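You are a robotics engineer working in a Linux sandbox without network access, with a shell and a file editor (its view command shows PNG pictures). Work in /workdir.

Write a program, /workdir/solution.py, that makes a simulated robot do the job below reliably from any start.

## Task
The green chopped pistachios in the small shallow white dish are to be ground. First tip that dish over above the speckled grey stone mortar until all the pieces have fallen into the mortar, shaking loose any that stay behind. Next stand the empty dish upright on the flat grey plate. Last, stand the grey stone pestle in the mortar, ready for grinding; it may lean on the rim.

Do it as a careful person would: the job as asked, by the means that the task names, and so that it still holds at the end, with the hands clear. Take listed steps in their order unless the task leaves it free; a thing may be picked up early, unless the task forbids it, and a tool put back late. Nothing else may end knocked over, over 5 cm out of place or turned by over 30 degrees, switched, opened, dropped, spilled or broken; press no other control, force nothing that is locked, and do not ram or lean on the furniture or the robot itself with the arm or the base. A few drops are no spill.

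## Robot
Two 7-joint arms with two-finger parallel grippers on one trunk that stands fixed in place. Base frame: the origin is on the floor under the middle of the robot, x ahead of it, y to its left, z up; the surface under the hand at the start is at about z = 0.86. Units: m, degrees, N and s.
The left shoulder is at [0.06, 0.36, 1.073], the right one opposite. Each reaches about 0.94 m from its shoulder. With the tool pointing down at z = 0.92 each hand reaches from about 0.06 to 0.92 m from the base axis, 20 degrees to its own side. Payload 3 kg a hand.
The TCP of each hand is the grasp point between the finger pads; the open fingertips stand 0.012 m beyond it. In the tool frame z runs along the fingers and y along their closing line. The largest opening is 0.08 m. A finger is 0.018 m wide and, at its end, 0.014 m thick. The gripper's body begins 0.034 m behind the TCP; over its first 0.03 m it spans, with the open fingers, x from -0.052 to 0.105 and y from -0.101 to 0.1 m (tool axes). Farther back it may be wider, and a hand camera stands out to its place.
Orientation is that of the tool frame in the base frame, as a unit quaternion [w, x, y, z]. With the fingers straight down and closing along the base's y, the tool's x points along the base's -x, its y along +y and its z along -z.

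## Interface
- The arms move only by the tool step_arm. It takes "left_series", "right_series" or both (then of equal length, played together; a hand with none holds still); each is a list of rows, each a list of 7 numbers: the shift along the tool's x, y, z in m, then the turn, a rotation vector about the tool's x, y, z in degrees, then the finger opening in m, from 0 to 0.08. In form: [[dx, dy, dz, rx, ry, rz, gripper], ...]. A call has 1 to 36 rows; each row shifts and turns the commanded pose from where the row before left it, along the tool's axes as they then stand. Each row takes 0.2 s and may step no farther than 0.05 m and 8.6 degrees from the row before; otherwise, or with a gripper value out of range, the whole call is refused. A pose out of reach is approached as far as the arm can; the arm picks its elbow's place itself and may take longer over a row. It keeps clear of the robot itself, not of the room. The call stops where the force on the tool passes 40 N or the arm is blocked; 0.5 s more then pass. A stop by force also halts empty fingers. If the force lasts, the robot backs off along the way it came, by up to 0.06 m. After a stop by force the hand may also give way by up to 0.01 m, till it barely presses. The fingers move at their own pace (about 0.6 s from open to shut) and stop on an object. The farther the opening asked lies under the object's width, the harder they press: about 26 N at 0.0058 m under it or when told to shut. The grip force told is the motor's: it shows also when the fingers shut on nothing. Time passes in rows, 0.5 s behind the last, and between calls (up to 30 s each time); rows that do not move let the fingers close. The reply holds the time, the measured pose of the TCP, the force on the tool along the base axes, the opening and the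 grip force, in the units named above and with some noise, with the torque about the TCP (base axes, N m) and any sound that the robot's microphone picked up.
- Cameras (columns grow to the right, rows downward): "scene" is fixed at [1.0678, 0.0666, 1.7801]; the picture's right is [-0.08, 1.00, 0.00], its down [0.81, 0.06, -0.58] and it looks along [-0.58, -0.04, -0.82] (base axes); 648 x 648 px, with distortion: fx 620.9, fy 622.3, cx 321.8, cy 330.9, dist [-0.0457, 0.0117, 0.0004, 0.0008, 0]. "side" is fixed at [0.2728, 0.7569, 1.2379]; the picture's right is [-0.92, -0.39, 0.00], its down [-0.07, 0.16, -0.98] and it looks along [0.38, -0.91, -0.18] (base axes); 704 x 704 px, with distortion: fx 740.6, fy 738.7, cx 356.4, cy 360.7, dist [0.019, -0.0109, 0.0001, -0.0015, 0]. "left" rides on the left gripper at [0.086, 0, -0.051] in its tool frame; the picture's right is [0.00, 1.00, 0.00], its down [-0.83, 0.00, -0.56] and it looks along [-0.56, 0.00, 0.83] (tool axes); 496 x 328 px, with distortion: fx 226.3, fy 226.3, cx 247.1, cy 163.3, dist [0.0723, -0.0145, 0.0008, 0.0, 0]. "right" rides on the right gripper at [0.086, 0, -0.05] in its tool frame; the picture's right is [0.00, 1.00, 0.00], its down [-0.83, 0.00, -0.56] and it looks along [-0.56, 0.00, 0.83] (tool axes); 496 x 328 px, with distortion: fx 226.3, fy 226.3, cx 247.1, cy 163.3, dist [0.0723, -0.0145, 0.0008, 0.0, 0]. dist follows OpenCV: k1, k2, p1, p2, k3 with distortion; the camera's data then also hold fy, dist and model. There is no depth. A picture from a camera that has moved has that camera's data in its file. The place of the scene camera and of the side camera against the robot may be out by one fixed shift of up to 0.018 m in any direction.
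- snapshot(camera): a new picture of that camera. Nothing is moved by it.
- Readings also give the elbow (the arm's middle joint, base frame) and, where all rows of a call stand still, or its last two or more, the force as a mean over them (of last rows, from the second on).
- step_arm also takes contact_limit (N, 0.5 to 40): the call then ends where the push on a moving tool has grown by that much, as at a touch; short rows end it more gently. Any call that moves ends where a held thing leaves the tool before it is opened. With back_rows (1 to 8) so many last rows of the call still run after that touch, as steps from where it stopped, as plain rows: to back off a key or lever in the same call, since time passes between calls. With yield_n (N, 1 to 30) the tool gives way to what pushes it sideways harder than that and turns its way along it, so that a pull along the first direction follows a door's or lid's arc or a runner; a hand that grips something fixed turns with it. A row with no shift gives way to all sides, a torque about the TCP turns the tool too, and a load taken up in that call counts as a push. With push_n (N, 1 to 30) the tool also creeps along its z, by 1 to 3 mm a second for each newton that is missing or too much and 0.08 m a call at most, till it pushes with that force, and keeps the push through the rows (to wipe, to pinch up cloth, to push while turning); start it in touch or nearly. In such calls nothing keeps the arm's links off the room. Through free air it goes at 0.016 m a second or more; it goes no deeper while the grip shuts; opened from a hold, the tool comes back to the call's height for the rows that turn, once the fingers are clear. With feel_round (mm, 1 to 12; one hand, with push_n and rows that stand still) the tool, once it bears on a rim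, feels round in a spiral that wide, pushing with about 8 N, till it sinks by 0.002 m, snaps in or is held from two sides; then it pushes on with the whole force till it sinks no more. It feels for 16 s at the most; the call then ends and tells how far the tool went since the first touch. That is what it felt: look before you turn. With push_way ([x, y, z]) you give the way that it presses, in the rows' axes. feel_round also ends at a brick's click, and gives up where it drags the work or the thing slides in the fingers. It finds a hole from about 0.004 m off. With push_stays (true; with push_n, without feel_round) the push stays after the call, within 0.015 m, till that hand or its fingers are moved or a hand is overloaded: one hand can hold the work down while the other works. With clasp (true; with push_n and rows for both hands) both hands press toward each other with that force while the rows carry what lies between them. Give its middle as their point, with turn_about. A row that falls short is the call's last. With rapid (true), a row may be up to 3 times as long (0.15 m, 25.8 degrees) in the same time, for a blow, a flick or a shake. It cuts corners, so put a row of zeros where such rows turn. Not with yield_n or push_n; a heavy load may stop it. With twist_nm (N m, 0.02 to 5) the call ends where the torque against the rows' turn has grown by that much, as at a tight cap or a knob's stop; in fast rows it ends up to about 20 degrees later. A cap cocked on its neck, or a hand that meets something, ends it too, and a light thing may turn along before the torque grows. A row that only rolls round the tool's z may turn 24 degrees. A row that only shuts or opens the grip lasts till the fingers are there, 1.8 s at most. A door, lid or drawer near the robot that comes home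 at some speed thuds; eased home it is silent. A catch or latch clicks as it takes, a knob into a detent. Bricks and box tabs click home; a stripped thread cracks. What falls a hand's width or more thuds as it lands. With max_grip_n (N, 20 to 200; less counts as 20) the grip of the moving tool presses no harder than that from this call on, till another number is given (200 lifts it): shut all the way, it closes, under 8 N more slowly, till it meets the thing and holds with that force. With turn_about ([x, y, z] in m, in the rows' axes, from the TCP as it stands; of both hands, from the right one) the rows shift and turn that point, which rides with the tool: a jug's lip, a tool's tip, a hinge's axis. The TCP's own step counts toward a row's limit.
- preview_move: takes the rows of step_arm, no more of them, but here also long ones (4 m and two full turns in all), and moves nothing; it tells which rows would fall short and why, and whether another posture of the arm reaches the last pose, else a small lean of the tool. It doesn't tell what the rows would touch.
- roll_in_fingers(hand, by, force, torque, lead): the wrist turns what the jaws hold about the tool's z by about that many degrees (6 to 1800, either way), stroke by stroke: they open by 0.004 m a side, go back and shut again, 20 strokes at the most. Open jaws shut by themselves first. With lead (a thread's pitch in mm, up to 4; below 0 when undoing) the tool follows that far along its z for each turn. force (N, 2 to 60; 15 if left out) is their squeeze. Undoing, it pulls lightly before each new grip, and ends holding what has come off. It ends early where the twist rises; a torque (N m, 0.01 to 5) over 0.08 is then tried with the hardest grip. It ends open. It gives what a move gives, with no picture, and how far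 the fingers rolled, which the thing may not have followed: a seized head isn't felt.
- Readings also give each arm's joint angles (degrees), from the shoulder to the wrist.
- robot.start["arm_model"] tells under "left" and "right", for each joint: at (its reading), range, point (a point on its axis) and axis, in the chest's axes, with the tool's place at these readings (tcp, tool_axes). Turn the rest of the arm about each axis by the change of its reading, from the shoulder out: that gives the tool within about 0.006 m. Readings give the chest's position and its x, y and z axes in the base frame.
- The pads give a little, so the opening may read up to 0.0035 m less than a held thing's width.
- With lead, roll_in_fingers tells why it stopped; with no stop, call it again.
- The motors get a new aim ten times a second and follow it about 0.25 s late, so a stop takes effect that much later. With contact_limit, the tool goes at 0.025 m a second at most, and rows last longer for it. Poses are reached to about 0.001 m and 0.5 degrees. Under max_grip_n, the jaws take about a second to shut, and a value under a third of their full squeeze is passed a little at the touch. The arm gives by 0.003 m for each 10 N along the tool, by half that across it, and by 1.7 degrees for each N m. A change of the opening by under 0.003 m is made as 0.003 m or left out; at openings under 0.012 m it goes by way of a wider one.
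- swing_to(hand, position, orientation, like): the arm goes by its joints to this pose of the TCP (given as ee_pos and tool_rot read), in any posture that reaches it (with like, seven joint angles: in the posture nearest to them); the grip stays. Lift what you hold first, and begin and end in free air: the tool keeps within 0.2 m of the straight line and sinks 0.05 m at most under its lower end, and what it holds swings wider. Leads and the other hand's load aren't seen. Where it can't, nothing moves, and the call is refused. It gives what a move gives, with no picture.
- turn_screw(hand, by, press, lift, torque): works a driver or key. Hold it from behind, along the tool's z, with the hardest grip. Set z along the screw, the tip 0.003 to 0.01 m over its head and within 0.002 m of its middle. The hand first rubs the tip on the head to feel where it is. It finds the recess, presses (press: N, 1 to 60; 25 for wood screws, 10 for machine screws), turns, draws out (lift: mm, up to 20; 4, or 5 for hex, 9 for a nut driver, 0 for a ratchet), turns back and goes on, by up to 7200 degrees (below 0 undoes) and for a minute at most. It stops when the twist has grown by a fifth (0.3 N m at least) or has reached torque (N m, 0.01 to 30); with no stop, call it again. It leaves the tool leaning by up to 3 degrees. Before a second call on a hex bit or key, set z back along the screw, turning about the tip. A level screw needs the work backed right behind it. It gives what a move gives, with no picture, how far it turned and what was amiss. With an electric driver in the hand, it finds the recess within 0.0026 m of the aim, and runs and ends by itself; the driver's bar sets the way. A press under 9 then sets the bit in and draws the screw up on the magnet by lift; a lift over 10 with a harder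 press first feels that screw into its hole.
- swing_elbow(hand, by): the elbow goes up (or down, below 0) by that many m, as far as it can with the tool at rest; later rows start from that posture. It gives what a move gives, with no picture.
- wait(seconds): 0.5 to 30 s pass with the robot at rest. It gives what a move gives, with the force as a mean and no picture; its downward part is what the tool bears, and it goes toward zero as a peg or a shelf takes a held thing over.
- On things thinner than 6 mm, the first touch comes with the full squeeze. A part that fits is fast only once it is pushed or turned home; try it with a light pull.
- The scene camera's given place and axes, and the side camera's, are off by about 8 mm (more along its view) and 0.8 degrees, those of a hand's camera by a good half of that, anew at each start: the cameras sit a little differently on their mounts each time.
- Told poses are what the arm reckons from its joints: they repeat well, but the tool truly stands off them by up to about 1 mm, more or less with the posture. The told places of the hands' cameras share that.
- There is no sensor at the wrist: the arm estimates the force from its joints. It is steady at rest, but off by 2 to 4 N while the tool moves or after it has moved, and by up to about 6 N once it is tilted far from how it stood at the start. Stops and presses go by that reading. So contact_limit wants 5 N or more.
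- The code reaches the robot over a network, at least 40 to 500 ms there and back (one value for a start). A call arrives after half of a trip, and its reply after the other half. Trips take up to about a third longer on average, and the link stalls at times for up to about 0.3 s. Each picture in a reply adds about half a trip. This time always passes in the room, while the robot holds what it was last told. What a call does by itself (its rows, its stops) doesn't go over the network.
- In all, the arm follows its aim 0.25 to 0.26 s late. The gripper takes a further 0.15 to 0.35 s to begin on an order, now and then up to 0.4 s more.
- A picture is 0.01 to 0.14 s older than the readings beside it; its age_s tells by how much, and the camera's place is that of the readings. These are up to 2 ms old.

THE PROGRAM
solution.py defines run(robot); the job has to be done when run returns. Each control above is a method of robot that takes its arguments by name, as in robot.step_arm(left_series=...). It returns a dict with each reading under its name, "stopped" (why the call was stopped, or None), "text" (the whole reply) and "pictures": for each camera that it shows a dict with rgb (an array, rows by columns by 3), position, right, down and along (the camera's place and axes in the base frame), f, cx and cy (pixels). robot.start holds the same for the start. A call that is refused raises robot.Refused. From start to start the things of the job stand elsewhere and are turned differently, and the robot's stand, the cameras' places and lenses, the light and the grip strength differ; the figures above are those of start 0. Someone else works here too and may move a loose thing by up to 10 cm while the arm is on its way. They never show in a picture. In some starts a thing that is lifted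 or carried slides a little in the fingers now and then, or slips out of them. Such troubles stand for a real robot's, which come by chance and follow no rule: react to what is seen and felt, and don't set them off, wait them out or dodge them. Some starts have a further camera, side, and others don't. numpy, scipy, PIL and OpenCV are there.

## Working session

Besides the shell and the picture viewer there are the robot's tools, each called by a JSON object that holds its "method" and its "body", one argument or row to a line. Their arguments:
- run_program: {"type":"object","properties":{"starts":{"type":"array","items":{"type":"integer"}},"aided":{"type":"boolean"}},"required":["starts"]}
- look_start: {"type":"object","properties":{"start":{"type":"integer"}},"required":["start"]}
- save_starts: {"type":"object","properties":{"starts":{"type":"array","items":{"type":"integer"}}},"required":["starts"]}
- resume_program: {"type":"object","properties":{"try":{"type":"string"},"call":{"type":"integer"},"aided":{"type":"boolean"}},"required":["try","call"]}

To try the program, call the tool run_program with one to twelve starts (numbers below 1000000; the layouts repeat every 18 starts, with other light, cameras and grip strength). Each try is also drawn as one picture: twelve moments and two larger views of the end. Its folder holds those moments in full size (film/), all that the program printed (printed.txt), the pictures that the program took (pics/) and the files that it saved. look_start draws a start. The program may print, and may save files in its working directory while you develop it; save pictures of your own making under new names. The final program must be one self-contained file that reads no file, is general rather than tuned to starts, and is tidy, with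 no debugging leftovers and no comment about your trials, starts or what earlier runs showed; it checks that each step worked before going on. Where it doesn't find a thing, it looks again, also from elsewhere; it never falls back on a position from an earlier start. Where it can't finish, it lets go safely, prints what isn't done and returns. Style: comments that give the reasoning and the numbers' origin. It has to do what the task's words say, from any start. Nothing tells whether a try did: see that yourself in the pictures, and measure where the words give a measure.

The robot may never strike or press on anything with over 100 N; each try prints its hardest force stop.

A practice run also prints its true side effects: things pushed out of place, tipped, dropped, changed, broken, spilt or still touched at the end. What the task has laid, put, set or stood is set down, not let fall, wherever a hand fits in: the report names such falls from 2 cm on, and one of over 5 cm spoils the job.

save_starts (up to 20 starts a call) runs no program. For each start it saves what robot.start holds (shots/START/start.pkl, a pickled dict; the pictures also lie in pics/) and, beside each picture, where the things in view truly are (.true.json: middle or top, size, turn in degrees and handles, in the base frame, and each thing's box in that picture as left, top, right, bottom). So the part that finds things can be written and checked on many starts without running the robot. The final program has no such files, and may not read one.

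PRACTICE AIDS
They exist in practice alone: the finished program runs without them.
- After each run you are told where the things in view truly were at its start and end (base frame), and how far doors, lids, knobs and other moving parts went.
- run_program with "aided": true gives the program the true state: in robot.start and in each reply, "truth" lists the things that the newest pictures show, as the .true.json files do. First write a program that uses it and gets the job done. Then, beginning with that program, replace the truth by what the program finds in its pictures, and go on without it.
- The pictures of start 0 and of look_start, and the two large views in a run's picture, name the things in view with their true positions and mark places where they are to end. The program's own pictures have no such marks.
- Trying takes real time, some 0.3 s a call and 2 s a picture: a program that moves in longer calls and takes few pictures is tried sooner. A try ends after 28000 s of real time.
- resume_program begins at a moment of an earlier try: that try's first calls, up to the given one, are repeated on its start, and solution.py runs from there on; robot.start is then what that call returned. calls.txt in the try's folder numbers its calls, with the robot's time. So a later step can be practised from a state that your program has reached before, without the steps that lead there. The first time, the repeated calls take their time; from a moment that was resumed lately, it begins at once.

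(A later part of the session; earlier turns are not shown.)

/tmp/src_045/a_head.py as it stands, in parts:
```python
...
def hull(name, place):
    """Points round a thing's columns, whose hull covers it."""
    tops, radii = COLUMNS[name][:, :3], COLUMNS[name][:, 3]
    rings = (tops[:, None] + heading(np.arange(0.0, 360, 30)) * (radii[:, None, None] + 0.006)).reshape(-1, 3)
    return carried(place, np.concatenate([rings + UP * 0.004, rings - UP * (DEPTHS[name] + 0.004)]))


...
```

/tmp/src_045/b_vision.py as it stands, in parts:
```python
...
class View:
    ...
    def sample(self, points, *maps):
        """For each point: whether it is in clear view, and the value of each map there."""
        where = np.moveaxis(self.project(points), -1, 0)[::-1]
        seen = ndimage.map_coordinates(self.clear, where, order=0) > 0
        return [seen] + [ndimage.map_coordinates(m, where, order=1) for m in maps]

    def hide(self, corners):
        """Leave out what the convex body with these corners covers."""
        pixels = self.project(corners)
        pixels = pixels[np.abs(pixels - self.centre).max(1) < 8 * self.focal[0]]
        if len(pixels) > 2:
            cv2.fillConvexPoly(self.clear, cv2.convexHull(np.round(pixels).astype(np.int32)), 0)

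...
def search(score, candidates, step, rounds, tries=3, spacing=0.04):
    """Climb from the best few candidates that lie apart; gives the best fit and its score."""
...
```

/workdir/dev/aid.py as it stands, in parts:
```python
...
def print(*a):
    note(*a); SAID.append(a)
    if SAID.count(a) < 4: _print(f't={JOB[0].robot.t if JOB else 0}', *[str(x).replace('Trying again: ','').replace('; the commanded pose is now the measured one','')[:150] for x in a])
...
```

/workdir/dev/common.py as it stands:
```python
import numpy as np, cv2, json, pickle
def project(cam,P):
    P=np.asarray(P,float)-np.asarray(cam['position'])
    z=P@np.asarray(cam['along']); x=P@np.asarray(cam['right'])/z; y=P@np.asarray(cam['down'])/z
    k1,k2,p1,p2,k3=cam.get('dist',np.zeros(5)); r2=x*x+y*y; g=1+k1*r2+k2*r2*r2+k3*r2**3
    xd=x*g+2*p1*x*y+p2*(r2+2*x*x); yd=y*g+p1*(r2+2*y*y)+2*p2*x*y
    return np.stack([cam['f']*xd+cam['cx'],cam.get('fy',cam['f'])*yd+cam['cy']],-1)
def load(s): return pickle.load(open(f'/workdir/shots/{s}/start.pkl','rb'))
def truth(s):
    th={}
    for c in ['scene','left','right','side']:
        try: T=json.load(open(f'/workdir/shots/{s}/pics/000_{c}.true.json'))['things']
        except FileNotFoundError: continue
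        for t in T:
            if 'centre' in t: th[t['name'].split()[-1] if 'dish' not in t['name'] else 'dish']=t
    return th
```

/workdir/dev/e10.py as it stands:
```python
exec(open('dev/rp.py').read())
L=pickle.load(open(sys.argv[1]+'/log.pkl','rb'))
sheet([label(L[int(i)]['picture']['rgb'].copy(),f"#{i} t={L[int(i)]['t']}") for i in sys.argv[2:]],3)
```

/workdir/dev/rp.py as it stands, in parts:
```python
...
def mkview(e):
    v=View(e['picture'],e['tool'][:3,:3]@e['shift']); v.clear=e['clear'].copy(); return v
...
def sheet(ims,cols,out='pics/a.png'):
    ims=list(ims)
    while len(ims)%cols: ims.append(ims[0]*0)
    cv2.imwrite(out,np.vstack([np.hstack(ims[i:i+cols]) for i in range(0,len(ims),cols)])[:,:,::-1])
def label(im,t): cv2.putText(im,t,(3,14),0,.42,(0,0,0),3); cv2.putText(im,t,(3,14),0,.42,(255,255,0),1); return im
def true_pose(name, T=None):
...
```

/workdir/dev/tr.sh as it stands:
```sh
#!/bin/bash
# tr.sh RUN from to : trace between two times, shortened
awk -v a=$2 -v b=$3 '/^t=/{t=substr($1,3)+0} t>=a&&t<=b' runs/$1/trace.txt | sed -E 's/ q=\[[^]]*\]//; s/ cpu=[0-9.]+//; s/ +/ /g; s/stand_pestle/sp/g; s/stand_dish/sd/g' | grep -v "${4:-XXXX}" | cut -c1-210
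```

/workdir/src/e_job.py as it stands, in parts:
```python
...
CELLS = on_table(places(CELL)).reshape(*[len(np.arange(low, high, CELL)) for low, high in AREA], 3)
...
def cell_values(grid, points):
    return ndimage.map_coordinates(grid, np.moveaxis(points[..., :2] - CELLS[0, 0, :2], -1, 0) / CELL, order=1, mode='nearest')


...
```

```bash
cd /workdir; export OMP_NUM_THREADS=1; grep "find plate" runs/045_start111/trace.txt | cut -c1-110; python3 dev/e10.py runs/045_start111 0 1 2 4 7 8; sed -n 11,134p src/b_vision.py; sed -n '/^def find_plate/,/^def pestle_outline/p' src/b_vision.py
```

```text
    find plate #0 left q=0.22 err=[403.3 484.8   0. ] p=[0.953 0.102 0.86 ] cpu=0.1
    find plate #1 right q=0.87 err=[-2.  -5.5  0. ] p=[ 0.548 -0.388  0.86 ] cpu=0.1
    find plate #2 left q=0.29 err=[-5. 10.  0.] p=[ 0.545 -0.373  0.86 ] cpu=0.1
    find plate #3 right q=0.68 err=[217.5 461.5   0. ] p=[0.768 0.079 0.86 ] cpu=0.1
    find plate #4 right q=0.99 err=[ 3.8 -4.5  0. ] p=[ 0.554 -0.387  0.86 ] cpu=0.1
    find plate #5 left q=0.35 err=[143.5 355.8   0. ] p=[ 0.694 -0.027  0.86 ] cpu=0.1
    find plate #6 right q=0.05 err=[194.5 423.    0. ] p=[0.745 0.04  0.86 ] cpu=0.1
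    find plate #7 right q=0.90 err=[177.8 559.    0. ] p=[0.728 0.176 0.86 ] cpu=0.1
class View:
    """A picture with its camera, and the maps that the shape fits sample.

    Brightness and colour are taken as logarithms, so that differences are ratios and hold in any light.
    """

    def __init__(self, picture, shift=0.0):
        self.eye = np.array(picture['position'], float) + shift
        self.axes = np.array([picture['right'], picture['down'], picture['along']], float)
        self.focal = np.array([picture['f'], picture.get('fy', picture['f'])])
        self.centre = np.array([picture['cx'], picture['cy']])
        self.dist = picture.get('dist', np.zeros(5))
        self.rgb = picture['rgb'].astype(np.float32)
        self.clear = np.ones(self.rgb.shape[:2], np.uint8)
        self.needed = 0.85

    def project(self, points):
        """Pixels (column, row) of points; those behind or far beside the camera land outside the picture."""
        local = (points - self.eye) @ self.axes.T
        x, y = np.moveaxis(local[..., :2] / np.maximum(local[..., 2:], 1e-4), -1, 0)
        k1, k2, p1, p2, k3 = self.dist
        r2 = np.minimum(x * x + y * y, 2.5)       # the lens polynomial holds only about as far as the corners
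        gain = 1 + r2 * (k1 + r2 * (k2 + r2 * k3))
        bent = np.stack([x * gain + 2 * p1 * x * y + p2 * (r2 + 2 * np.minimum(x * x, r2)),
                         y * gain + 2 * p2 * x * y + p1 * (r2 + 2 * np.minimum(y * y, r2))], -1)
        bent[(x * x + y * y > 2.5) | (local[..., 2] < 0.01)] = -9
        return bent * self.focal + self.centre

    def sample(self, points, *maps):
        """For each point: whether it is in clear view, and the value of each map there."""
        where = np.moveaxis(self.project(points), -1, 0)[::-1]
        seen = ndimage.map_coordinates(self.clear, where, order=0) > 0
        return [seen] + [ndimage.map_coordinates(m, where, order=1) for m in maps]

    def hide(self, corners):
        """Leave out what the convex body with these corners covers."""
        pixels = self.project(corners)
        pixels = pixels[np.abs(pixels - self.centre).max(1) < 8 * self.focal[0]]
        if len(pixels) > 2:
            cv2.fillConvexPoly(self.clear, cv2.convexHull(np.round(pixels).astype(np.int32)), 0)

    def hide_balls(self, centres, radii):
        for outline in circle(self, centres, unit(centres - self.eye), radii[:, None, None] * 1.1, 12)[0]:
            self.hide(outline)

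    def without(self, bodies, needed):
        """A copy with convex bodies left out, in which this share of a shape has to show."""
        view = copy.copy(self)
        view.clear, view.needed = self.clear.copy(), needed
        for corners in bodies:
            view.hide(corners)
        return view

    def through(self, rim, needed):
        """A copy of just what shows through an opening."""
        view = self.without([rim], needed)
        view.clear = self.clear - view.clear
        return view

    def share(self, values, seen):
        """Mean over the points in view; a shape of which too little shows counts for less."""
        return np.sum(values * seen, -1) / np.maximum(seen.sum(-1), self.needed * seen.shape[-1])

    def pixel(self, points):
        """Size of a pixel at these points."""
        return norm(points - self.eye, axis=-1, keepdims=True) / self.focal[0]

    @cached_property
    def raw(self):
        return np.log(self.rgb.mean(2) + 20)       # the offset keeps the grain of dark parts small

    @cached_property
    def light(self):
        return blur(self.raw, 0.8)

    @cached_property
    def even(self):
        """Brightness with the speckle evened out and the edges kept."""
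        return blur(cv2.medianBlur(self.raw, 5), 0.6)

    @cached_property
    def tint(self):
        """log(green/red) and log(green/blue), against the picture's bright, pale parts (marble, robot)."""
        red, green, blue = np.moveaxis(np.log(blur(self.rgb, 1.0) + 12), -1, 0)
        tint = np.stack([green - red, green - blue])
        pale = (self.light > np.percentile(self.light, 70)) & (np.abs(tint).max(0) < 0.3)
        return tint - (np.median(tint[:, pale], axis=1)[:, None, None] if pale.any() else 0)

    @cached_property
    def grey(self):
        return ramp(np.abs(self.tint).max(0), 0.24, 0.14)

    @cached_property
    def green(self):
        """Pistachio colour: yellowish green, unlike both the pure green ramekin and the yellow foods."""
        over_red, over_blue = self.tint
        return ramp(over_blue, 0.15, 0.3) * ramp(over_red, 0.0, 0.06) * ramp(over_red / np.maximum(over_blue, 0.1), 0.8, 0.55)

    @cached_property
    def crumbs(self):
        """Single pieces away from any heap: dark dots that are greener than what lies round them."""
        dark = cv2.morphologyEx(self.light, cv2.MORPH_BLACKHAT, np.ones((9, 9)))
        over_red, over_blue = [tint - blur(tint, 8) for tint in self.tint]
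        return np.float32((dark > 0.1) & (over_blue > 0.04) & (over_red > 0) & (blur(self.green, 8) < 0.1))

    @cached_property
    def speckle(self):
        """Contrast of light and dark specks side by side, which no edge or shadow has, less the camera's grain."""
        size = np.clip(0.009 * self.focal[0] / max(self.eye[2] - TABLE - MORTAR_H, 0.05), 7, 21)      # specks are up to 0.009 m wide
        fine, window = blur(self.raw, 0.7), np.ones((int(size) | 1,) * 2, np.uint8)
        specks = np.minimum(*[blur(cv2.morphologyEx(fine, kind, window), 1.5) for kind in (cv2.MORPH_TOPHAT, cv2.MORPH_BLACKHAT)])
        level = np.exp(self.even)
        return np.maximum(specks - 1.5 * np.median(specks * level) / level, 0)

    @cached_property
    def stone(self):
        return ramp(self.speckle, 0.004, 0.02) * self.grey

    @cached_property
    def plain(self):
        """Grey or white surface without edges; the median passes over the marble's thin veins."""
        detail = cv2.medianBlur(np.abs(self.light - blur(self.raw, 2.5)), 5)
        return ramp(detail, 0.022, 0.010) * self.grey

def find_plate(view, near):
    def edges(xy, coarse):
        """Toward the camera the plate's shadow may be darker than the plate."""
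        points, normals = circle(view, on_table(xy, PLATE_H), UP, PLATE_R, 90)
        seen, rise = step_across(view, points, normals, 0.002 * coarse + 0.001, view.light)
        return view.share(np.tanh(np.where(normals[..., 2] < -0.3, np.abs(rise) / 2, rise) / 0.06), seen)

    def filling(xy, coarse):
        """An evenly grey disc, darker than the marble beyond its shadow."""
        centres = on_table(xy, PLATE_H)
        points, normals = circle(view, centres, UP, PLATE_R, 36)
        seen, grey, inner = view.sample(points - (points - centres[:, None]) * np.resize([0.1, 0.1, 0.4], 36)[:, None], view.grey, view.light)
        shade = np.sum(inner * seen, 1, keepdims=True) / np.maximum(seen.sum(1, keepdims=True), 1)
        even = view.share(ramp(np.abs(inner - shade), 0.35, 0.15) * grey, seen)
        seen, grey, outer = view.sample(points + normals * 0.016, view.grey, view.light)
        return even * view.share(ramp(outer - shade, 0.1, 0.25) * grey, seen)

    xy, _ = search(filling, places(0.012, near), (0.006, 0.006), 1)
    xy, edge = search(edges, places(0.003, xy, 0.036), (0.002, 0.002), 4, tries=1)
    return shift(on_table(xy)), filling(xy[None], 0.4)[0] * edge / 0.36


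def pestle_outline(view, poses):Traceback (most recent call last):
  File "/workdir/dev/e10.py", line 3, in <module>
    sheet([label(L[int(i)]['picture']['rgb'].copy(),f"#{i} t={L[int(i)]['t']}") for i in sys.argv[2:]],3)
                 ~^^^^^^^^
IndexError: list index out of range
```

View /workdir/pics/a.png

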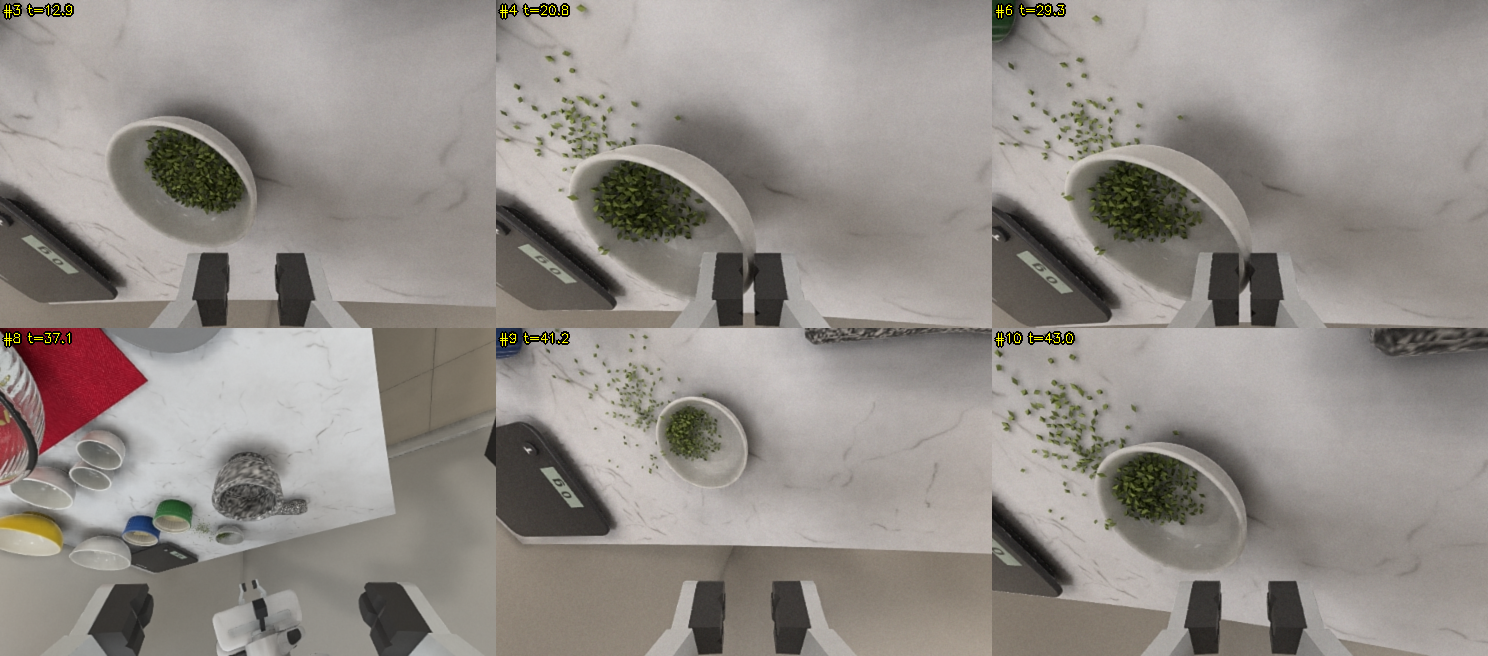

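```bash
cd /workdir; export OMP_NUM_THREADS=1; python3 dev/e10.py runs/045_start111 0 1 2 3 4 7; cat dev/ev.py; ls -d runs/S_start* | wc -l; cat dev/mkshots.py
```

```text
# ev.py name [show expr] : replay finds, summarise by tag
exec(open('dev/rp.py').read())
from multiprocessing import Pool
name=sys.argv[1]
def one(r):
    out=[]
    for (r,i,e,c),neg in itertools.product(calls('find',name,[r]),range(1+int(os.environ.get('NEG',0)))):
        if name=='pestle' and bool(c[3]['pestle_put_in'])!=bool(os.environ.get('PUT')): continue
        v=mkview(e); neg and v.hide(hull(name,true_pose(name,e['truth']))); e=dict(e,tag='NEG'+str(c[3]['poured'] if name=='dish' else '')) if neg else e; w=wp(c[3]); t=time.process_time(); p,q=w.find(name,v,c[2]); t=time.process_time()-t
        d=err(name,p,e); T=true_pose(name,e['truth']); a=(bearing(p[:3,0])-bearing(T[:3,0])+180)%360-180 if name=='pestle' else 0
        vis=v.sample(model(name,v,T))[0].mean()
        tag=e['tag'].replace('check_grip<','own<').replace('check_both<','').replace('stand_pestle','sp').replace('stand_dish','sd').replace('set_down<','')
        x=dict(al=d@T[:3,0],ac=d@T[:3,1],r=r,i=i,tag=tag,q=q,d=d,e=norm(d[:2]),a=a,t=t,vis=vis,dist=norm(v.eye-e['truth'][name]['centre']),put=c[3]['pestle_put_in'],dbg=np.round(getattr(v.child,'dbg',0),2))
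        if len(sys.argv)>2 and eval(sys.argv[2],globals(),x): x['im']=label(crop(v,model(name,v,p),extra=model(name,v,T)),f"{r}#{i} q{q:.2f} e{x['e']:.0f} a{a:.0f} {x['dbg']} {tag}")
        out.append(x)
    return out
with Pool(2) as P: R=sum(P.map(one,RUNS,1),[])
pickle.dump([{k:v for k,v in x.items() if k!='im'} for x in R],open(f'/tmp/ev_{name}.pkl','wb'))
for tag in sorted({x['tag'] for x in R}):
    A=[x for x in R if x['tag']==tag]; good=[x for x in A if x['e']<15 and abs(x['a'])<30]; bad=[x for x in A if not(x['e']<15 and abs(x['a'])<30)]
    pc=lambda L,k,ps:np.round(np.percentile([abs(x[k]) for x in L],ps),2 if k=='q' else 1) if L else ''
    print(f"{tag:22s} good {len(good)} q{pc(good,'q',[0,10,50])} e{pc(good,'e',[50,90,100])} {pc(good,'a',[50,100]) if name=='pestle' else ''}| bad {len(bad)} (vis {sum(x['vis']>.85 for x in bad)}) q{np.round(sorted(x['q'] for x in bad)[-3:],2)} cpu {max(x['t'] for x in A):.1f}")
if name=='pestle' and not os.environ.get('PUT'):
    for lo,hi in((0,.19),(.19,.3),(.3,.55),(.55,2)):
        A=[x for x in R if lo<x['dist']<hi and x['e']<30 and abs(x['a'])<30 and x['vis']>.7 and x['tag'][:3]!='NEG']; print(lo,hi,len(A),'along',np.round(np.percentile([x['al'] for x in A],[0,10,50,90,100]),1),'across',np.round(np.percentile([x['ac'] for x in A],[0,10,50,90,100]),1))
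ims=[x['im'] for x in R if 'im' in x]
if ims: print(len(ims),'shown'); sheet(ims[:30],6 if len(ims)>12 else 4)
58
exec(open('dev/rp.py').read()); exec(open('dev/aid.py').read().split("CENTRE = ")[0].replace('USE_TRUTH_FLAG','0'))
for s in sorted(map(int,os.listdir('shots'))):
    st=load(s); T=truth(s); w=Workplace(types.SimpleNamespace(start=st)); L=[]
    for arm in w.arms:
        pic=st['pictures'][arm.side]; arm.camera_shift=camera_shift(View(pic),arm.pose,arm.width); v=w.view(arm,pic)
        state=dict(at={'mortar':true_pose('mortar',T)},held=None,holder_pose=None,in_hand=None,as_taken=None,poured=False,pestle_put_in=False)
        L.append(dict(tag='shot',side=arm.side,picture=pic,clear=v.clear,shift=arm.camera_shift,tool=arm.pose,width=arm.width,truth=T,t=0,calls=[('find',n,None,state,(true_pose(n,T),1)) for n in RESTING]))
    os.makedirs(f'runs/S_start{s}',exist_ok=True); pickle.dump(L,open(f'runs/S_start{s}/log.pkl','wb'))
```

View /workdir/pics/a.png

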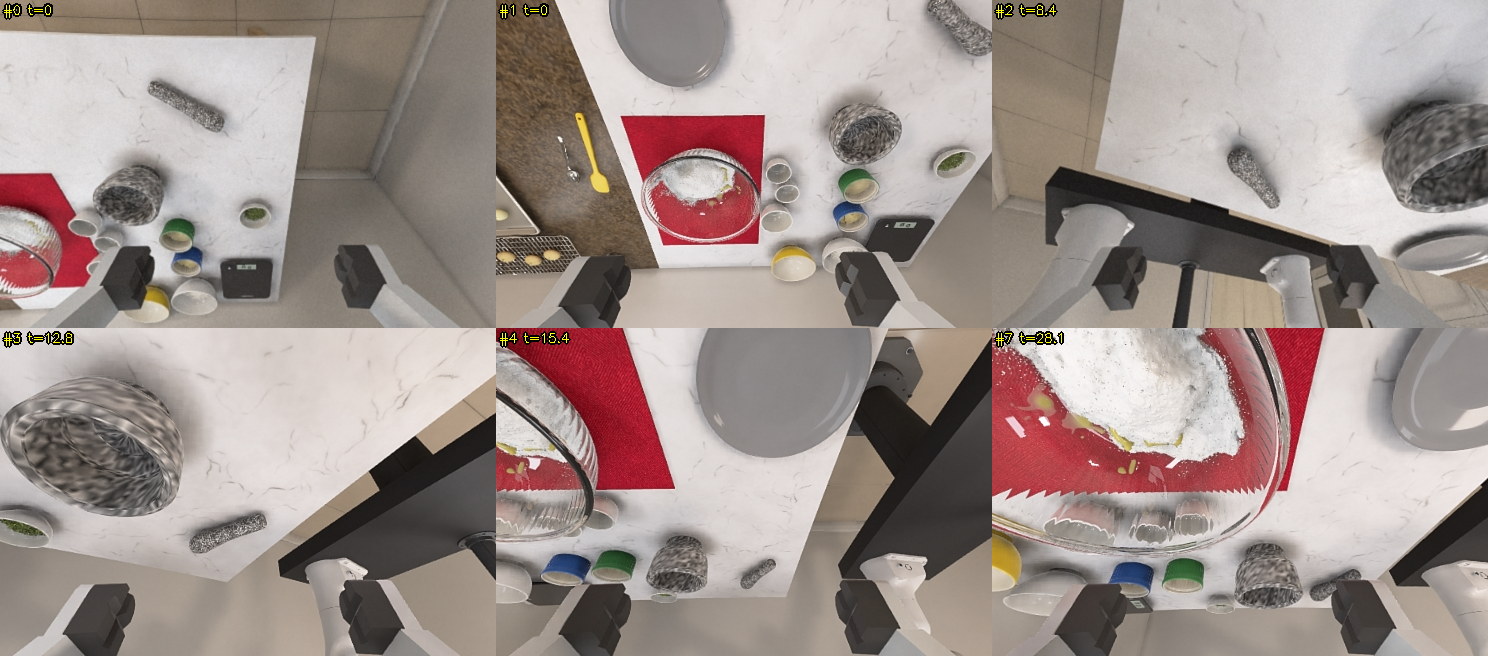

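```bash
cd /workdir; export OMP_NUM_THREADS=1; dev/tr.sh 045_start106 20 130 "find " | sed -E 's/ F=\[[^]]*\]//; s/set_out</</' | cut -c1-170 | head -64
```

```text
t=20.6 l grip<take<pour n=1 p=[0.7072, -0.043, 1.0194] w=0.018 G=0.1 
t=22.4 l take<pour n=5 p=[0.7311, -0.0189, 0.9283] w=0.018 G=0.1 
t=23.4 l take<pour n=1 p=[0.7323, -0.0189, 0.9281] w=0.018 G=0.0 
t=25.6 l take<pour n=7 p=[0.7399, -0.0112, 0.8897] w=0.018 G=0.1 
t=27.9 l grip<take<pour n=1 p=[0.7397, -0.0112, 0.8898] w=0.004 G=19.9 
t=29.4 l take<pour n=5 p=[0.7394, -0.0111, 0.92] w=0.004 G=19.5 held err=[0.3 0.7 0.7] tilt=0 
 held dish #6 q=1.00 err=[0.3 0.7 0.7] moved=[0. 0. 0.]
t=33.1 l <carry<pour n=13 p=[0.5809, 0.1095, 1.0148] w=0.0032 G=16.5 held err=[0.3 0.9 0.5] tilt=1 
 held dish #7 q=1.00 err=[ 0.5 1.2 -0.8] moved=[-0.2 0. 1.5]
t=36.5 l pour n=11 p=[0.5812, 0.1151, 1.0471] w=0.0029 G=18.8 held err=[-0. 0.5 -1.5] tilt=50 
 held dish #9 q=1.00 err=[-0.3 0.1 -0. ] moved=[0.2 0. 0.9]
Trying again: the dish has shifted in the fingers.
t=38.3 l grip<recover n=1 p=[0.5814, 0.1153, 1.0467] w=0.0029 G=19.0 held err=[-0.1 0.3 -0.4] tilt=50 
t=40.7 l recover n=9 p=[0.5741, 0.1024, 1.0248] w=0.0029 G=19.0 held err=[ 0.7 0.9 -0.4] tilt=0 
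t=43.4 l <carry<set_down<let_go<recover n=10 p=[0.501, -0.0492, 1.0103] w=0.0029 G=18.4 held err=[-0.2 0.4 0.2] tilt=0 
 held dish #11 q=1.00 err=[-0.7 0.4 0.6] moved=[0.5 0. 0.5]
t=45.4 l set_down<let_go<recover n=5 p=[0.5097, -0.019, 0.9151] w=0.0029 G=18.4 held err=[0. 1.6 0.3] tilt=0 
 held dish #12 q=1.00 err=[ 1.1 1.7 -1. ] moved=[-0.2 0. 1.9]
t=46.5 l set_down<let_go<recover n=1 p=[0.5087, -0.0203, 0.9157] w=0.0029 G=19.3 held err=[-0. 1.5 -1.3] tilt=0 
t=49.1 l lower<set_down<let_go<recover n=10 p=[0.5093, -0.0199, 0.8901] w=0.0029 G=18.4 held err=[ 0.5 1. -0.7] tilt=1 
t=50.7 l grip<release<set_down<let_go<recover n=1 p=[0.5093, -0.02, 0.8902] w=0.018 G=0.0 
t=52.3 l release<set_down<let_go<recover n=5 p=[0.5047, -0.0337, 0.9364] w=0.018 G=0.0 
t=53.9 l release<set_down<let_go<recover n=5 p=[0.5051, -0.0332, 1.0195] w=0.018 G=0.0 
t=61.2 l <take<pour n=28 p=[0.5394, -0.0565, 1.019] w=0.018 G=0.1 
t=62.0 l grip<take<pour n=1 p=[0.5393, -0.0564, 1.019] w=0.018 G=0.1 
t=63.7 l take<pour n=5 p=[0.5342, -0.0301, 0.9276] w=0.018 G=0.0 
t=64.7 l take<pour n=1 p=[0.5358, -0.0314, 0.9277] w=0.018 G=0.2 
t=66.9 l take<pour n=7 p=[0.5319, -0.0205, 0.8891] w=0.018 G=0.0 
t=69.0 l grip<take<pour n=1 p=[0.5321, -0.0205, 0.8896] w=0.004 G=19.4 
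t=70.6 l take<pour n=5 p=[0.5323, -0.0208, 0.9194] w=0.004 G=19.4 held err=[0.4 0.5 0.2] tilt=1 
 held dish #17 q=1.00 err=[ 0.8 1. -0.8] moved=[0.7 0. 1. ]
t=76.0 l <carry<pour n=22 p=[0.6452, 0.1978, 1.0151] w=0.004 G=19.4 held err=[-1.5 -0.8 -1. ] tilt=1 
 held dish #18 q=1.00 err=[-0.3 -1.7 -0.5] moved=[-0.8 0. 0.5]
t=79.5 l pour n=11 p=[0.6445, 0.1964, 1.0455] w=0.004 G=19.1 held err=[ 0.7 -0.8 -0.4] tilt=50 
 held dish #20 q=1.00 err=[ 0.6 -0.8 -0.3] moved=[-0.7 0. 0.4]
t=87.5 l pour n=33 p=[0.5748, 0.1256, 1.0848] w=0.0029 G=18.5 held err=[ 1.1 -0.7 -0.5] tilt=127 
 held dish #22 q=1.00 err=[-2. 0.7 -0.9] moved=[ 2.3 0. -0.8]
 pieces #22 0.00
t=91.0 l pour n=13 p=[0.647, 0.194, 1.0439] w=0.0029 G=19.2 held err=[-2.8 0.7 0.1] tilt=50 
 held dish #23 q=1.00 err=[ 0.2 -0.6 -1.7] moved=[-0.6 0. 1.4]
Trying again: there is no way for the hand to its next place.
t=92.6 l grip<recover n=1 p=[0.6468, 0.1942, 1.0439] w=0.0029 G=18.7 held err=[ 0.1 -0.3 -1.8] tilt=50 
t=95.0 l recover n=9 p=[0.6572, 0.2052, 1.0236] w=0.0025 G=18.3 held err=[ 0.3 -1.1 3.9] tilt=1 
t=95.8 l recover n=1 p=[0.6572, 0.2057, 1.0251] w=0.0025 G=19.2 held err=[ 0.3 -0.6 4.4] tilt=1 
t=99.4 l <carry<set_down<let_go<recover n=28 p=[0.6456, 0.0628, 1.024] w=0.0 G=24.5 held err=[-41.9 58.6 133.5] tilt=180 stopped in row 15 (left hand): the held thing lef
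Trying again: the left arm stopped: stopped in row 15 (left hand): the held thing left the tool; the commanded pose is now the measured one.
t=100.2 l grip<recover n=1 p=[0.6456, 0.0625, 1.0242] w=0.0 G=25.0 held err=[-41.9 58.3 133.7] tilt=180 
t=104.0 l <locate n=11 p=[0.6178, 0.0941, 1.1783] w=0.0 G=25.9 
t=106.9 l <locate n=9 p=[0.535, 0.2322, 1.1341] w=0.0 G=25.2 
t=111.5 r <locate n=18 p=[0.5339, -0.0488, 1.1347] w=0.0799 G=0.1 
t=114.4 l <locate n=9 p=[0.6807, 0.3412, 1.1347] w=0.0 G=25.1 
t=121.6 l stand_by<<take<sd n=19 p=[0.8431, 0.2163, 1.1764] w=0.0 G=24.8 
t=124.2 r <take<sd n=10 p=[0.7853, -0.2053, 1.0168] w=0.0799 G=0.2 
t=125.8 r grip<take<sd n=1 p=[0.7851, -0.2051, 1.0175] w=0.018 G=0.0 
Trying again: the dish does not show where it was.
t=129.7 r <locate n=10 p=[0.7437, -0.4151, 1.1352] w=0.018 G=0.1 
```

View /workdir/runs/045_start106/film.png

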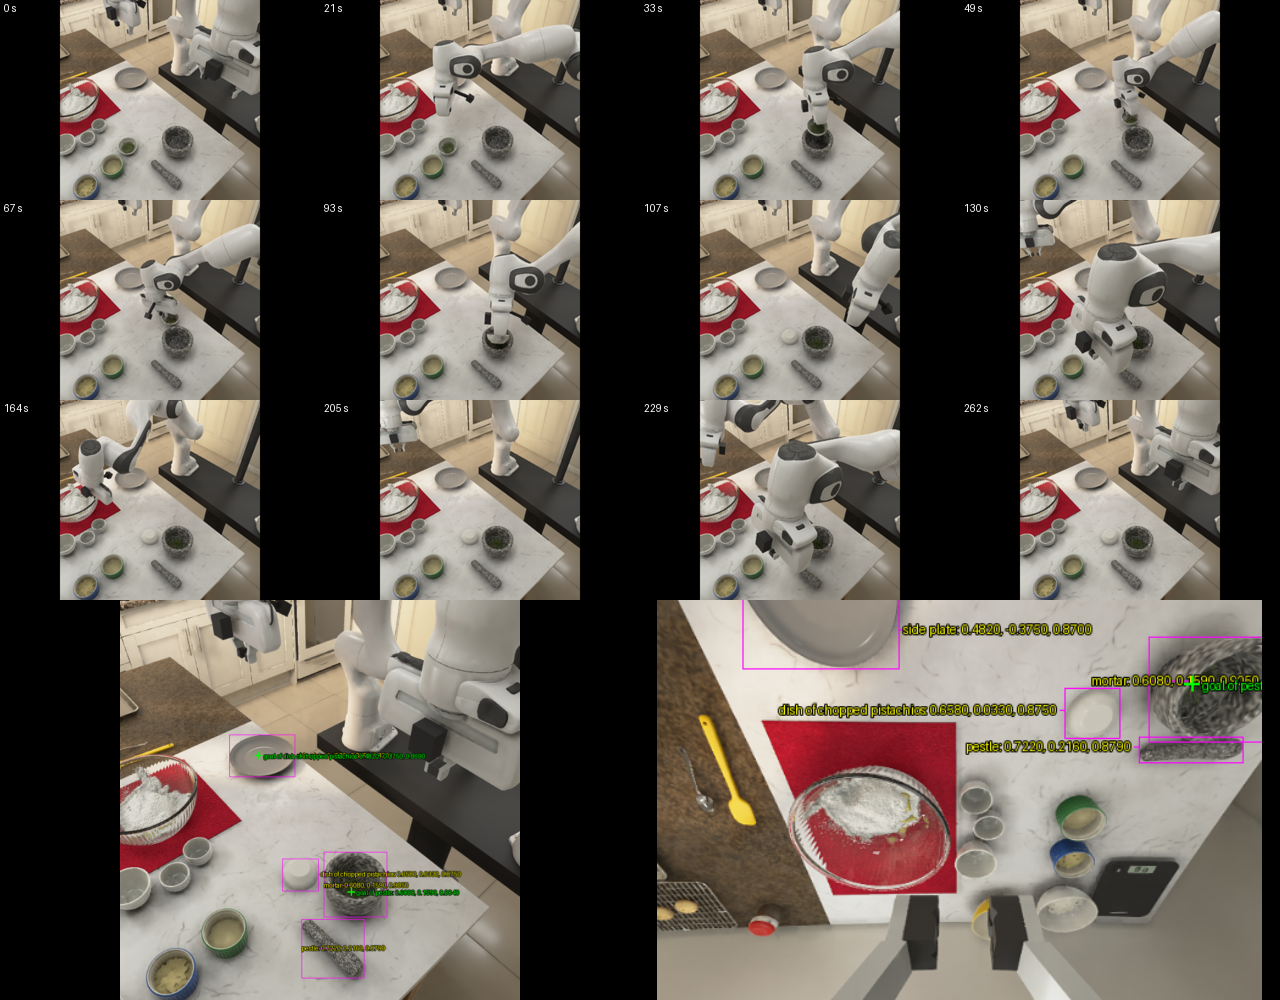

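```bash
cd /workdir; export OMP_NUM_THREADS=1; cat > dev/air.py <<'E'
import re,glob,sys,numpy as np
H=[]
for r in sorted(r for p in sys.argv[1].split() for r in glob.glob(f'runs/{p}_start*/trace.txt')):
    cur=None; name=r[5:-10].replace('_start','s'); holds=[]
    for l in open(r):
        m=re.match(r't=([\d.]+) (\w) (\S+) n=(\d+) p=\[([^]]*)\] w=([\d.]+)',l)
        if m:
            t,tag,n,w=float(m[1]),m[3],int(m[4]),float(m[6]); z=float(m[5].split(',')[2]); tilt=re.search(r'tilt=(\d+)',l)
            if tilt and w<.012 and ('pour' in tag or 'stand_dish' in tag or 'recover' in tag):
                if cur is None: cur=dict(name=name,L=[],side=m[2]); holds.append(cur)
                cur['L'].append([t,w*1e3,z,int(tilt[1]),n,tag,0])
            elif cur and m[2]==cur['side']: cur=None
        m=re.search(r'held dish .*moved=\[(.*)\]',l)
        if m and cur: cur['L'][-1][6]=float(m[1].split()[2])
    H+=holds
tot=0; out=[]
for h in H:
    L=h['L']; poured=any(x[3]>100 for x in L[:-1]); lost=L[-1][1]<1.0
    if len(L)<3: continue
    ev=L[0][1]-min(x[1] for x in L if x[1]>1)>.45 or max(x[6] for x in L)>4 if L[0][1]>1 else False
    if ev or lost: print(h['name'],'LOST' if lost else '', ' '.join(f"{x[0]-L[0][0]:.0f}:{x[1]:.1f}"+(f"/{x[6]:.0f}" if x[6]>3 else '')+('P' if x[3]>100 else '') for i,x in enumerate(L) if i==0 or i==len(L)-1 or x[3]>100 or abs(x[1]-L[i-1][1])>.15 or x[6]>3))
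    if poured and not lost:
        i=[k for k,x in enumerate(L) if x[3]>100][0]; low=[x for x in L[i:] if x[2]<.94]
        if low: out.append((L[i-1][0]-L[0][0],L[i][0]-L[i-1][0],low[0][0]-L[i][0]))
print(len(out),'pours; lift->last look, pour, pour->low',np.percentile(out,[10,50,90],axis=0).round(1).T.tolist())
E
python3 dev/air.py "034 037 038 041 043 044 045"; dev/tr.sh 045_start110 18 62 "find \|held dish" | sed -E 's/ F=\[[^]]*\]//; s/ G=.*//; s/set_out</</' | cut -c1-170
```

```text
034s56  0:4.5 4:3.9 17:3.9P 30:3.6 36:3.6
034s65  0:4.2 20:4.2P 24:3.6 33:2.6 38:2.6
034s7  0:4.0 22:4.0P 34:3.7 36:3.4 39:3.4
034s70  0:3.9 4:3.3 18:2.6P 34:2.0/13 36:2.0/12 41:2.1
034s78  0:4.1 18:3.4P 22:2.7 33:2.4 39:2.4
034s80  0:3.8/7 6:3.8/6 8:3.8/6 11:3.8
034s80  0:4.1 18:4.1P 31:3.8 33:3.5 37:3.5
041s15  0:3.8/10 4:3.4 7:2.7/8 9:2.7/14 13:2.7
041s15  0:4.2 7:2.7 24:2.7
041s15  0:8.0/7 1:4.2 6:4.2/9 8:4.2/9 11:4.2
041s15  0:4.2 7:3.8 16:2.7P 17:2.7P 35:2.7
041s3 LOST 0:2.8/9 1:1.9 2:0.0 8:0.0
041s3  0:4.7 7:4.3/3 18:4.3P 22:4.0/4 32:3.4/8 35:3.4/8 39:3.4
041s7  0:3.7 21:3.1P 25:3.1/3 33:2.5 39:2.5
043s0  0:4.1 10:3.2 20:2.7P 41:2.4/9 46:2.4
043s83  0:4.3 8:3.9 13:3.7 21:3.9P 34:2.9 41:2.9
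043s92 LOST 0:4.7 4:1.5 5:0.0
043s92  0:4.3/3 16:4.3P 27:3.7/5 29:3.4/4 30:3.7 33:3.7
044s10  0:3.8 19:3.8P 29:2.7 35:2.7
044s83  0:4.0/13 6:4.0/12 8:4.0/15 12:4.0
044s83  0:4.2 19:4.2P 32:3.0 38:3.0
045s101 LOST 0:4.1 8:2.6/7 21:2.6/8 23:0.0 24:0.0
045s101 LOST 0:4.1 4:1.7 5:0.0
045s101  0:4.1 19:4.1P 34:2.6/8 36:2.6/7 40:2.6
045s102 LOST 0:4.5 3:2.9 4:0.0
045s102  0:4.3 6:4.2/4 11:4.2/5 25:4.2/5 27:4.2/5 32:4.2
045s102  0:4.3 9:4.2/4 18:4.2/3P 22:4.2/4 33:3.8/5 36:3.8/6 41:3.8
045s105  0:4.3 8:4.0/3 20:4.0P 36:3.6 40:3.2
045s106  0:4.0 4:3.2 7:2.9 20:2.9
045s106 LOST 0:4.0 17:2.9P 24:2.5 29:0.0P 30:0.0P
045s107 LOST 0:4.4 6:2.9 19:2.3/8 21:0.0 22:0.0
045s107  0:4.2 10:3.4 23:2.6P 27:2.3/10 36:1.8/16 39:1.8/12 44:2.1
045s108  0:3.6 4:2.8 18:2.8
045s108  0:4.2 10:2.8 25:2.8
045s108  0:4.0/6 7:4.0/5 8:4.0/5 12:4.0
045s108  0:4.4 19:4.4P 32:3.4 39:3.4
045s109  0:3.2/12 4:2.9 6:2.9/12 8:2.9/12 12:3.2
045s109  0:3.8 8:2.6/4 13:2.6/5 15:2.6/5 18:2.6
47 pours; lift->last look, pour, pour->low [[8.4, 10.3, 13.1], [7.9, 8.4, 9.3], [11.9, 16.0, 18.7]]
t=18.8 l grip<take<pour n=1 p=[0.8411, 0.2435, 0.8902] w=0.003
t=20.0 l grip<better_pinch<take<pour n=1 p=[0.8411, 0.2435, 0.889] w=0.0181
t=21.7 l better_pinch<take<pour n=5 p=[0.8361, 0.2511, 0.8889] w=0.0181
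t=23.9 l grip<better_pinch<take<pour n=1 p=[0.8358, 0.2502, 0.8892] w=0.0046
t=25.6 l take<pour n=5 p=[0.8357, 0.2511, 0.9195] w=0.0046
t=28.7 r stand_by<<carry<pour n=9 p=[0.5984, -0.1489, 1.1759] w=0.0799
t=32.2 l <carry<pour n=13 p=[0.5728, 0.0491, 1.0168] w=0.0046
t=35.9 l pour n=11 p=[0.5752, 0.0482, 1.0436] w=0.0046
t=44.2 l pour n=33 p=[0.6239, 0.134, 1.0844] w=0.0046
 pieces #9 0.00
t=47.9 l pour n=13 p=[0.5758, 0.0473, 1.0426] w=0.0046
t=51.9 r stand_by<<carry<set_down<sd n=9 p=[0.6479, -0.3976, 1.1058] w=0.0799
t=56.9 l <carry<set_down<sd n=21 p=[0.6142, -0.1637, 1.0152] w=0.0046
t=59.6 l set_down<sd n=6 p=[0.6329, -0.191, 0.9184] w=0.0046
t=61.3 l set_down<sd n=1 p=[0.6342, -0.1898, 0.9195] w=0.0046
```

```bash
cd /workdir; export OMP_NUM_THREADS=1; f() { dev/tr.sh $1 $2 $3 "find \|Trying" | sed -E 's/ F=\[[^]]*\]//; s/set_out</</; s/stopped in row ([0-9]+).*/ROW \1/; s/q=1.00 //' | cut -c1-150; echo; }; f 045_start101 17 43; f 045_start101 63 70; f 045_start102 24 30; f 045_start107 35 52
```

```text
t=18.5 l take<pour n=5 p=[0.8254, 0.2399, 0.9197] w=0.0041 G=17.5 held err=[ 0.8 -0.5 0.5] tilt=1 
 held dish #4 err=[ 0.9 -0.9 -0.6] moved=[0.2 0. 1.2]
t=21.4 r stand_by<<carry<pour n=9 p=[0.6816, -0.2233, 1.1753] w=0.08 G=0.0 
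t=26.4 l <carry<pour n=22 p=[0.708, 0.0638, 1.0162] w=0.0026 G=16.6 held err=[0.2 0.4 5.8] tilt=1 
 held dish #5 err=[-1.1 -0.9 -0.1] moved=[0.6 0. 7.3]
t=27.7 l grip<recover n=1 p=[0.7082, 0.0641, 1.0162] w=0.0026 G=16.2 held err=[-0.8 -0.6 -0.1] tilt=1 
t=28.5 l recover n=1 p=[0.7079, 0.0641, 1.0263] w=0.0026 G=16.9 held err=[-1.1 -0.6 -0. ] tilt=1 
t=29.2 l recover n=1 p=[0.7079, 0.0643, 1.0308] w=0.0026 G=16.7 held err=[-1. -0.5 0.5] tilt=1 
t=33.5 r stand_by<<carry<set_down<let_go<recover n=18 p=[0.3793, -0.4798, 1.2224] w=0.08 G=0.1 
t=39.9 l <carry<set_down<let_go<recover n=28 p=[0.5391, -0.1337, 1.0179] w=0.0026 G=16.5 held err=[ 0.5 2.1 -0.5] tilt=1 
 held dish #7 err=[-1.5 1.2 -1. ] moved=[-1.2 0. 7.9]
t=41.9 l set_down<let_go<recover n=6 p=[0.5418, -0.1023, 0.9211] w=0.0 G=22.7 held err=[ 0.7 32.8 24.4] tilt=0 ROW 6
t=42.7 l grip<recover n=1 p=[0.5418, -0.1022, 0.9211] w=0.0 G=22.2 held err=[ 0.7 32.8 24.3] tilt=0 

t=63.0 r grip<take<pour n=1 p=[0.5793, -0.1069, 0.8897] w=0.0041 G=17.3 
t=64.5 r take<pour n=5 p=[0.5795, -0.1071, 0.9192] w=0.0041 G=18.2 held err=[-0.9 -0.6 -0.2] tilt=1 
 held dish #12 err=[-1.1 -1.2 -0.3] moved=[1.3 0. 0.2]
t=67.4 l stand_by<<carry<pour n=9 p=[0.6838, 0.2639, 1.176] w=0.0151 G=0.0 
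t=68.9 r <carry<pour n=13 p=[0.6049, -0.089, 1.0251] w=0.0017 G=0.1 held err=[-55.6 42.8 135.9] tilt=0 ROW 5
t=69.7 r grip<recover n=1 p=[0.605, -0.0889, 1.0252] w=0.0 G=22.6 held err=[-55.5 42.8 135.8] tilt=0 

t=24.4 l grip<better_pinch<take<pour n=1 p=[0.8842, 0.2213, 0.8912] w=0.0043 G=35.1 
t=26.2 l take<pour n=5 p=[0.8841, 0.2212, 0.921] w=0.0045 G=21.8 held err=[-0.7 2.2 -0.3] tilt=0 
 held dish #4 err=[-0.1 0.2 -1. ] moved=[-1.9 0. 1.4]
t=29.2 l <carry<pour n=13 p=[0.8258, 0.1696, 1.026] w=0.0029 G=0.0 held err=[ 55.2 -6.5 134.3] tilt=0 ROW 6

t=35.5 l <carry<pour n=22 p=[0.5694, 0.0416, 1.0144] w=0.0029 G=21.2 held err=[-1. 2.3 2.8] tilt=2 
 held dish #5 err=[ 0.7 1.8 -0.2] moved=[0.9 0. 2.2]
t=37.6 l grip<recover n=1 p=[0.5695, 0.0415, 1.0145] w=0.0029 G=21.1 held err=[ 0.8 1.7 -0.1] tilt=2 
t=38.5 l recover n=1 p=[0.5699, 0.0415, 1.0241] w=0.0029 G=20.9 held err=[ 0.7 1.1 -0.6] tilt=0 
t=39.5 l recover n=1 p=[0.5699, 0.0415, 1.0261] w=0.0029 G=21.1 held err=[ 0.7 2.1 -0.6] tilt=0 
t=46.2 l <carry<set_down<let_go<recover n=28 p=[0.7318, 0.0301, 1.0122] w=0.0029 G=21.1 held err=[ 0.5 -1.4 0. ] tilt=0 
 held dish #7 err=[ 2.6 -1.8 0.3] moved=[2.8 0. 2. ]
t=48.6 l set_down<let_go<recover n=5 p=[0.7216, 0.0015, 0.9162] w=0.0023 G=20.6 held err=[ 3. -0.3 6.1] tilt=1 
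 held dish #8 err=[ 2.6 -2. -0. ] moved=[2.3 0. 8.4]
t=50.3 l set_down<let_go<recover n=2 p=[0.724, 0.0025, 0.9236] w=0.0 G=10.1 held err=[ 4. 1.1 25.6] tilt=3 
t=50.9 l lower<set_down<let_go<recover n=10 p=[0.7231, 0.0029, 0.9218] w=0.0 G=10.0 held err=[ 4. 5.5 24.8] tilt=0 ROW 1
t=51.9 l grip<recover n=1 p=[0.723, 0.0028, 0.9219] w=0.0 G=9.9 held err=[ 3.9 5.4 24.9] tilt=0 
```

```bash
cd /workdir; export OMP_NUM_THREADS=1; cat > dev/e12.py <<'E'
exec(open('dev/rp.py').read())
ims=[]
for r in sys.argv[1:]:
    L=pickle.load(open('runs/'+r+'/log.pkl','rb')); best=[]
    for i,e in enumerate(L):
        v=mkview(e); P=CELLS.reshape(-1,3); P=P[norm(P-v.eye,axis=1)<.35]
        low=pickle.load(open('runs/'+r+'/maps.pkl','rb')); P=P[np.minimum(cell_values(low[0],P),cell_values(low[2],P))>.04]
        for n in ('mortar','dish'): v.hide(hull(n,true_pose(n,e['truth'])))
        if len(P): s,c=v.sample(P,v.crumbs); best.append(((s*c).sum(),i))
    best.sort(reverse=True)
    for n,i in best[:3]: ims.append(label(L[i]['picture']['rgb'].copy(),f"{r} #{i} t={L[i]['t']} n={n:.0f}"))
sheet(ims,3)
E
python3 dev/e12.py 045_start101 045_start102
```

```text
(no output)
```

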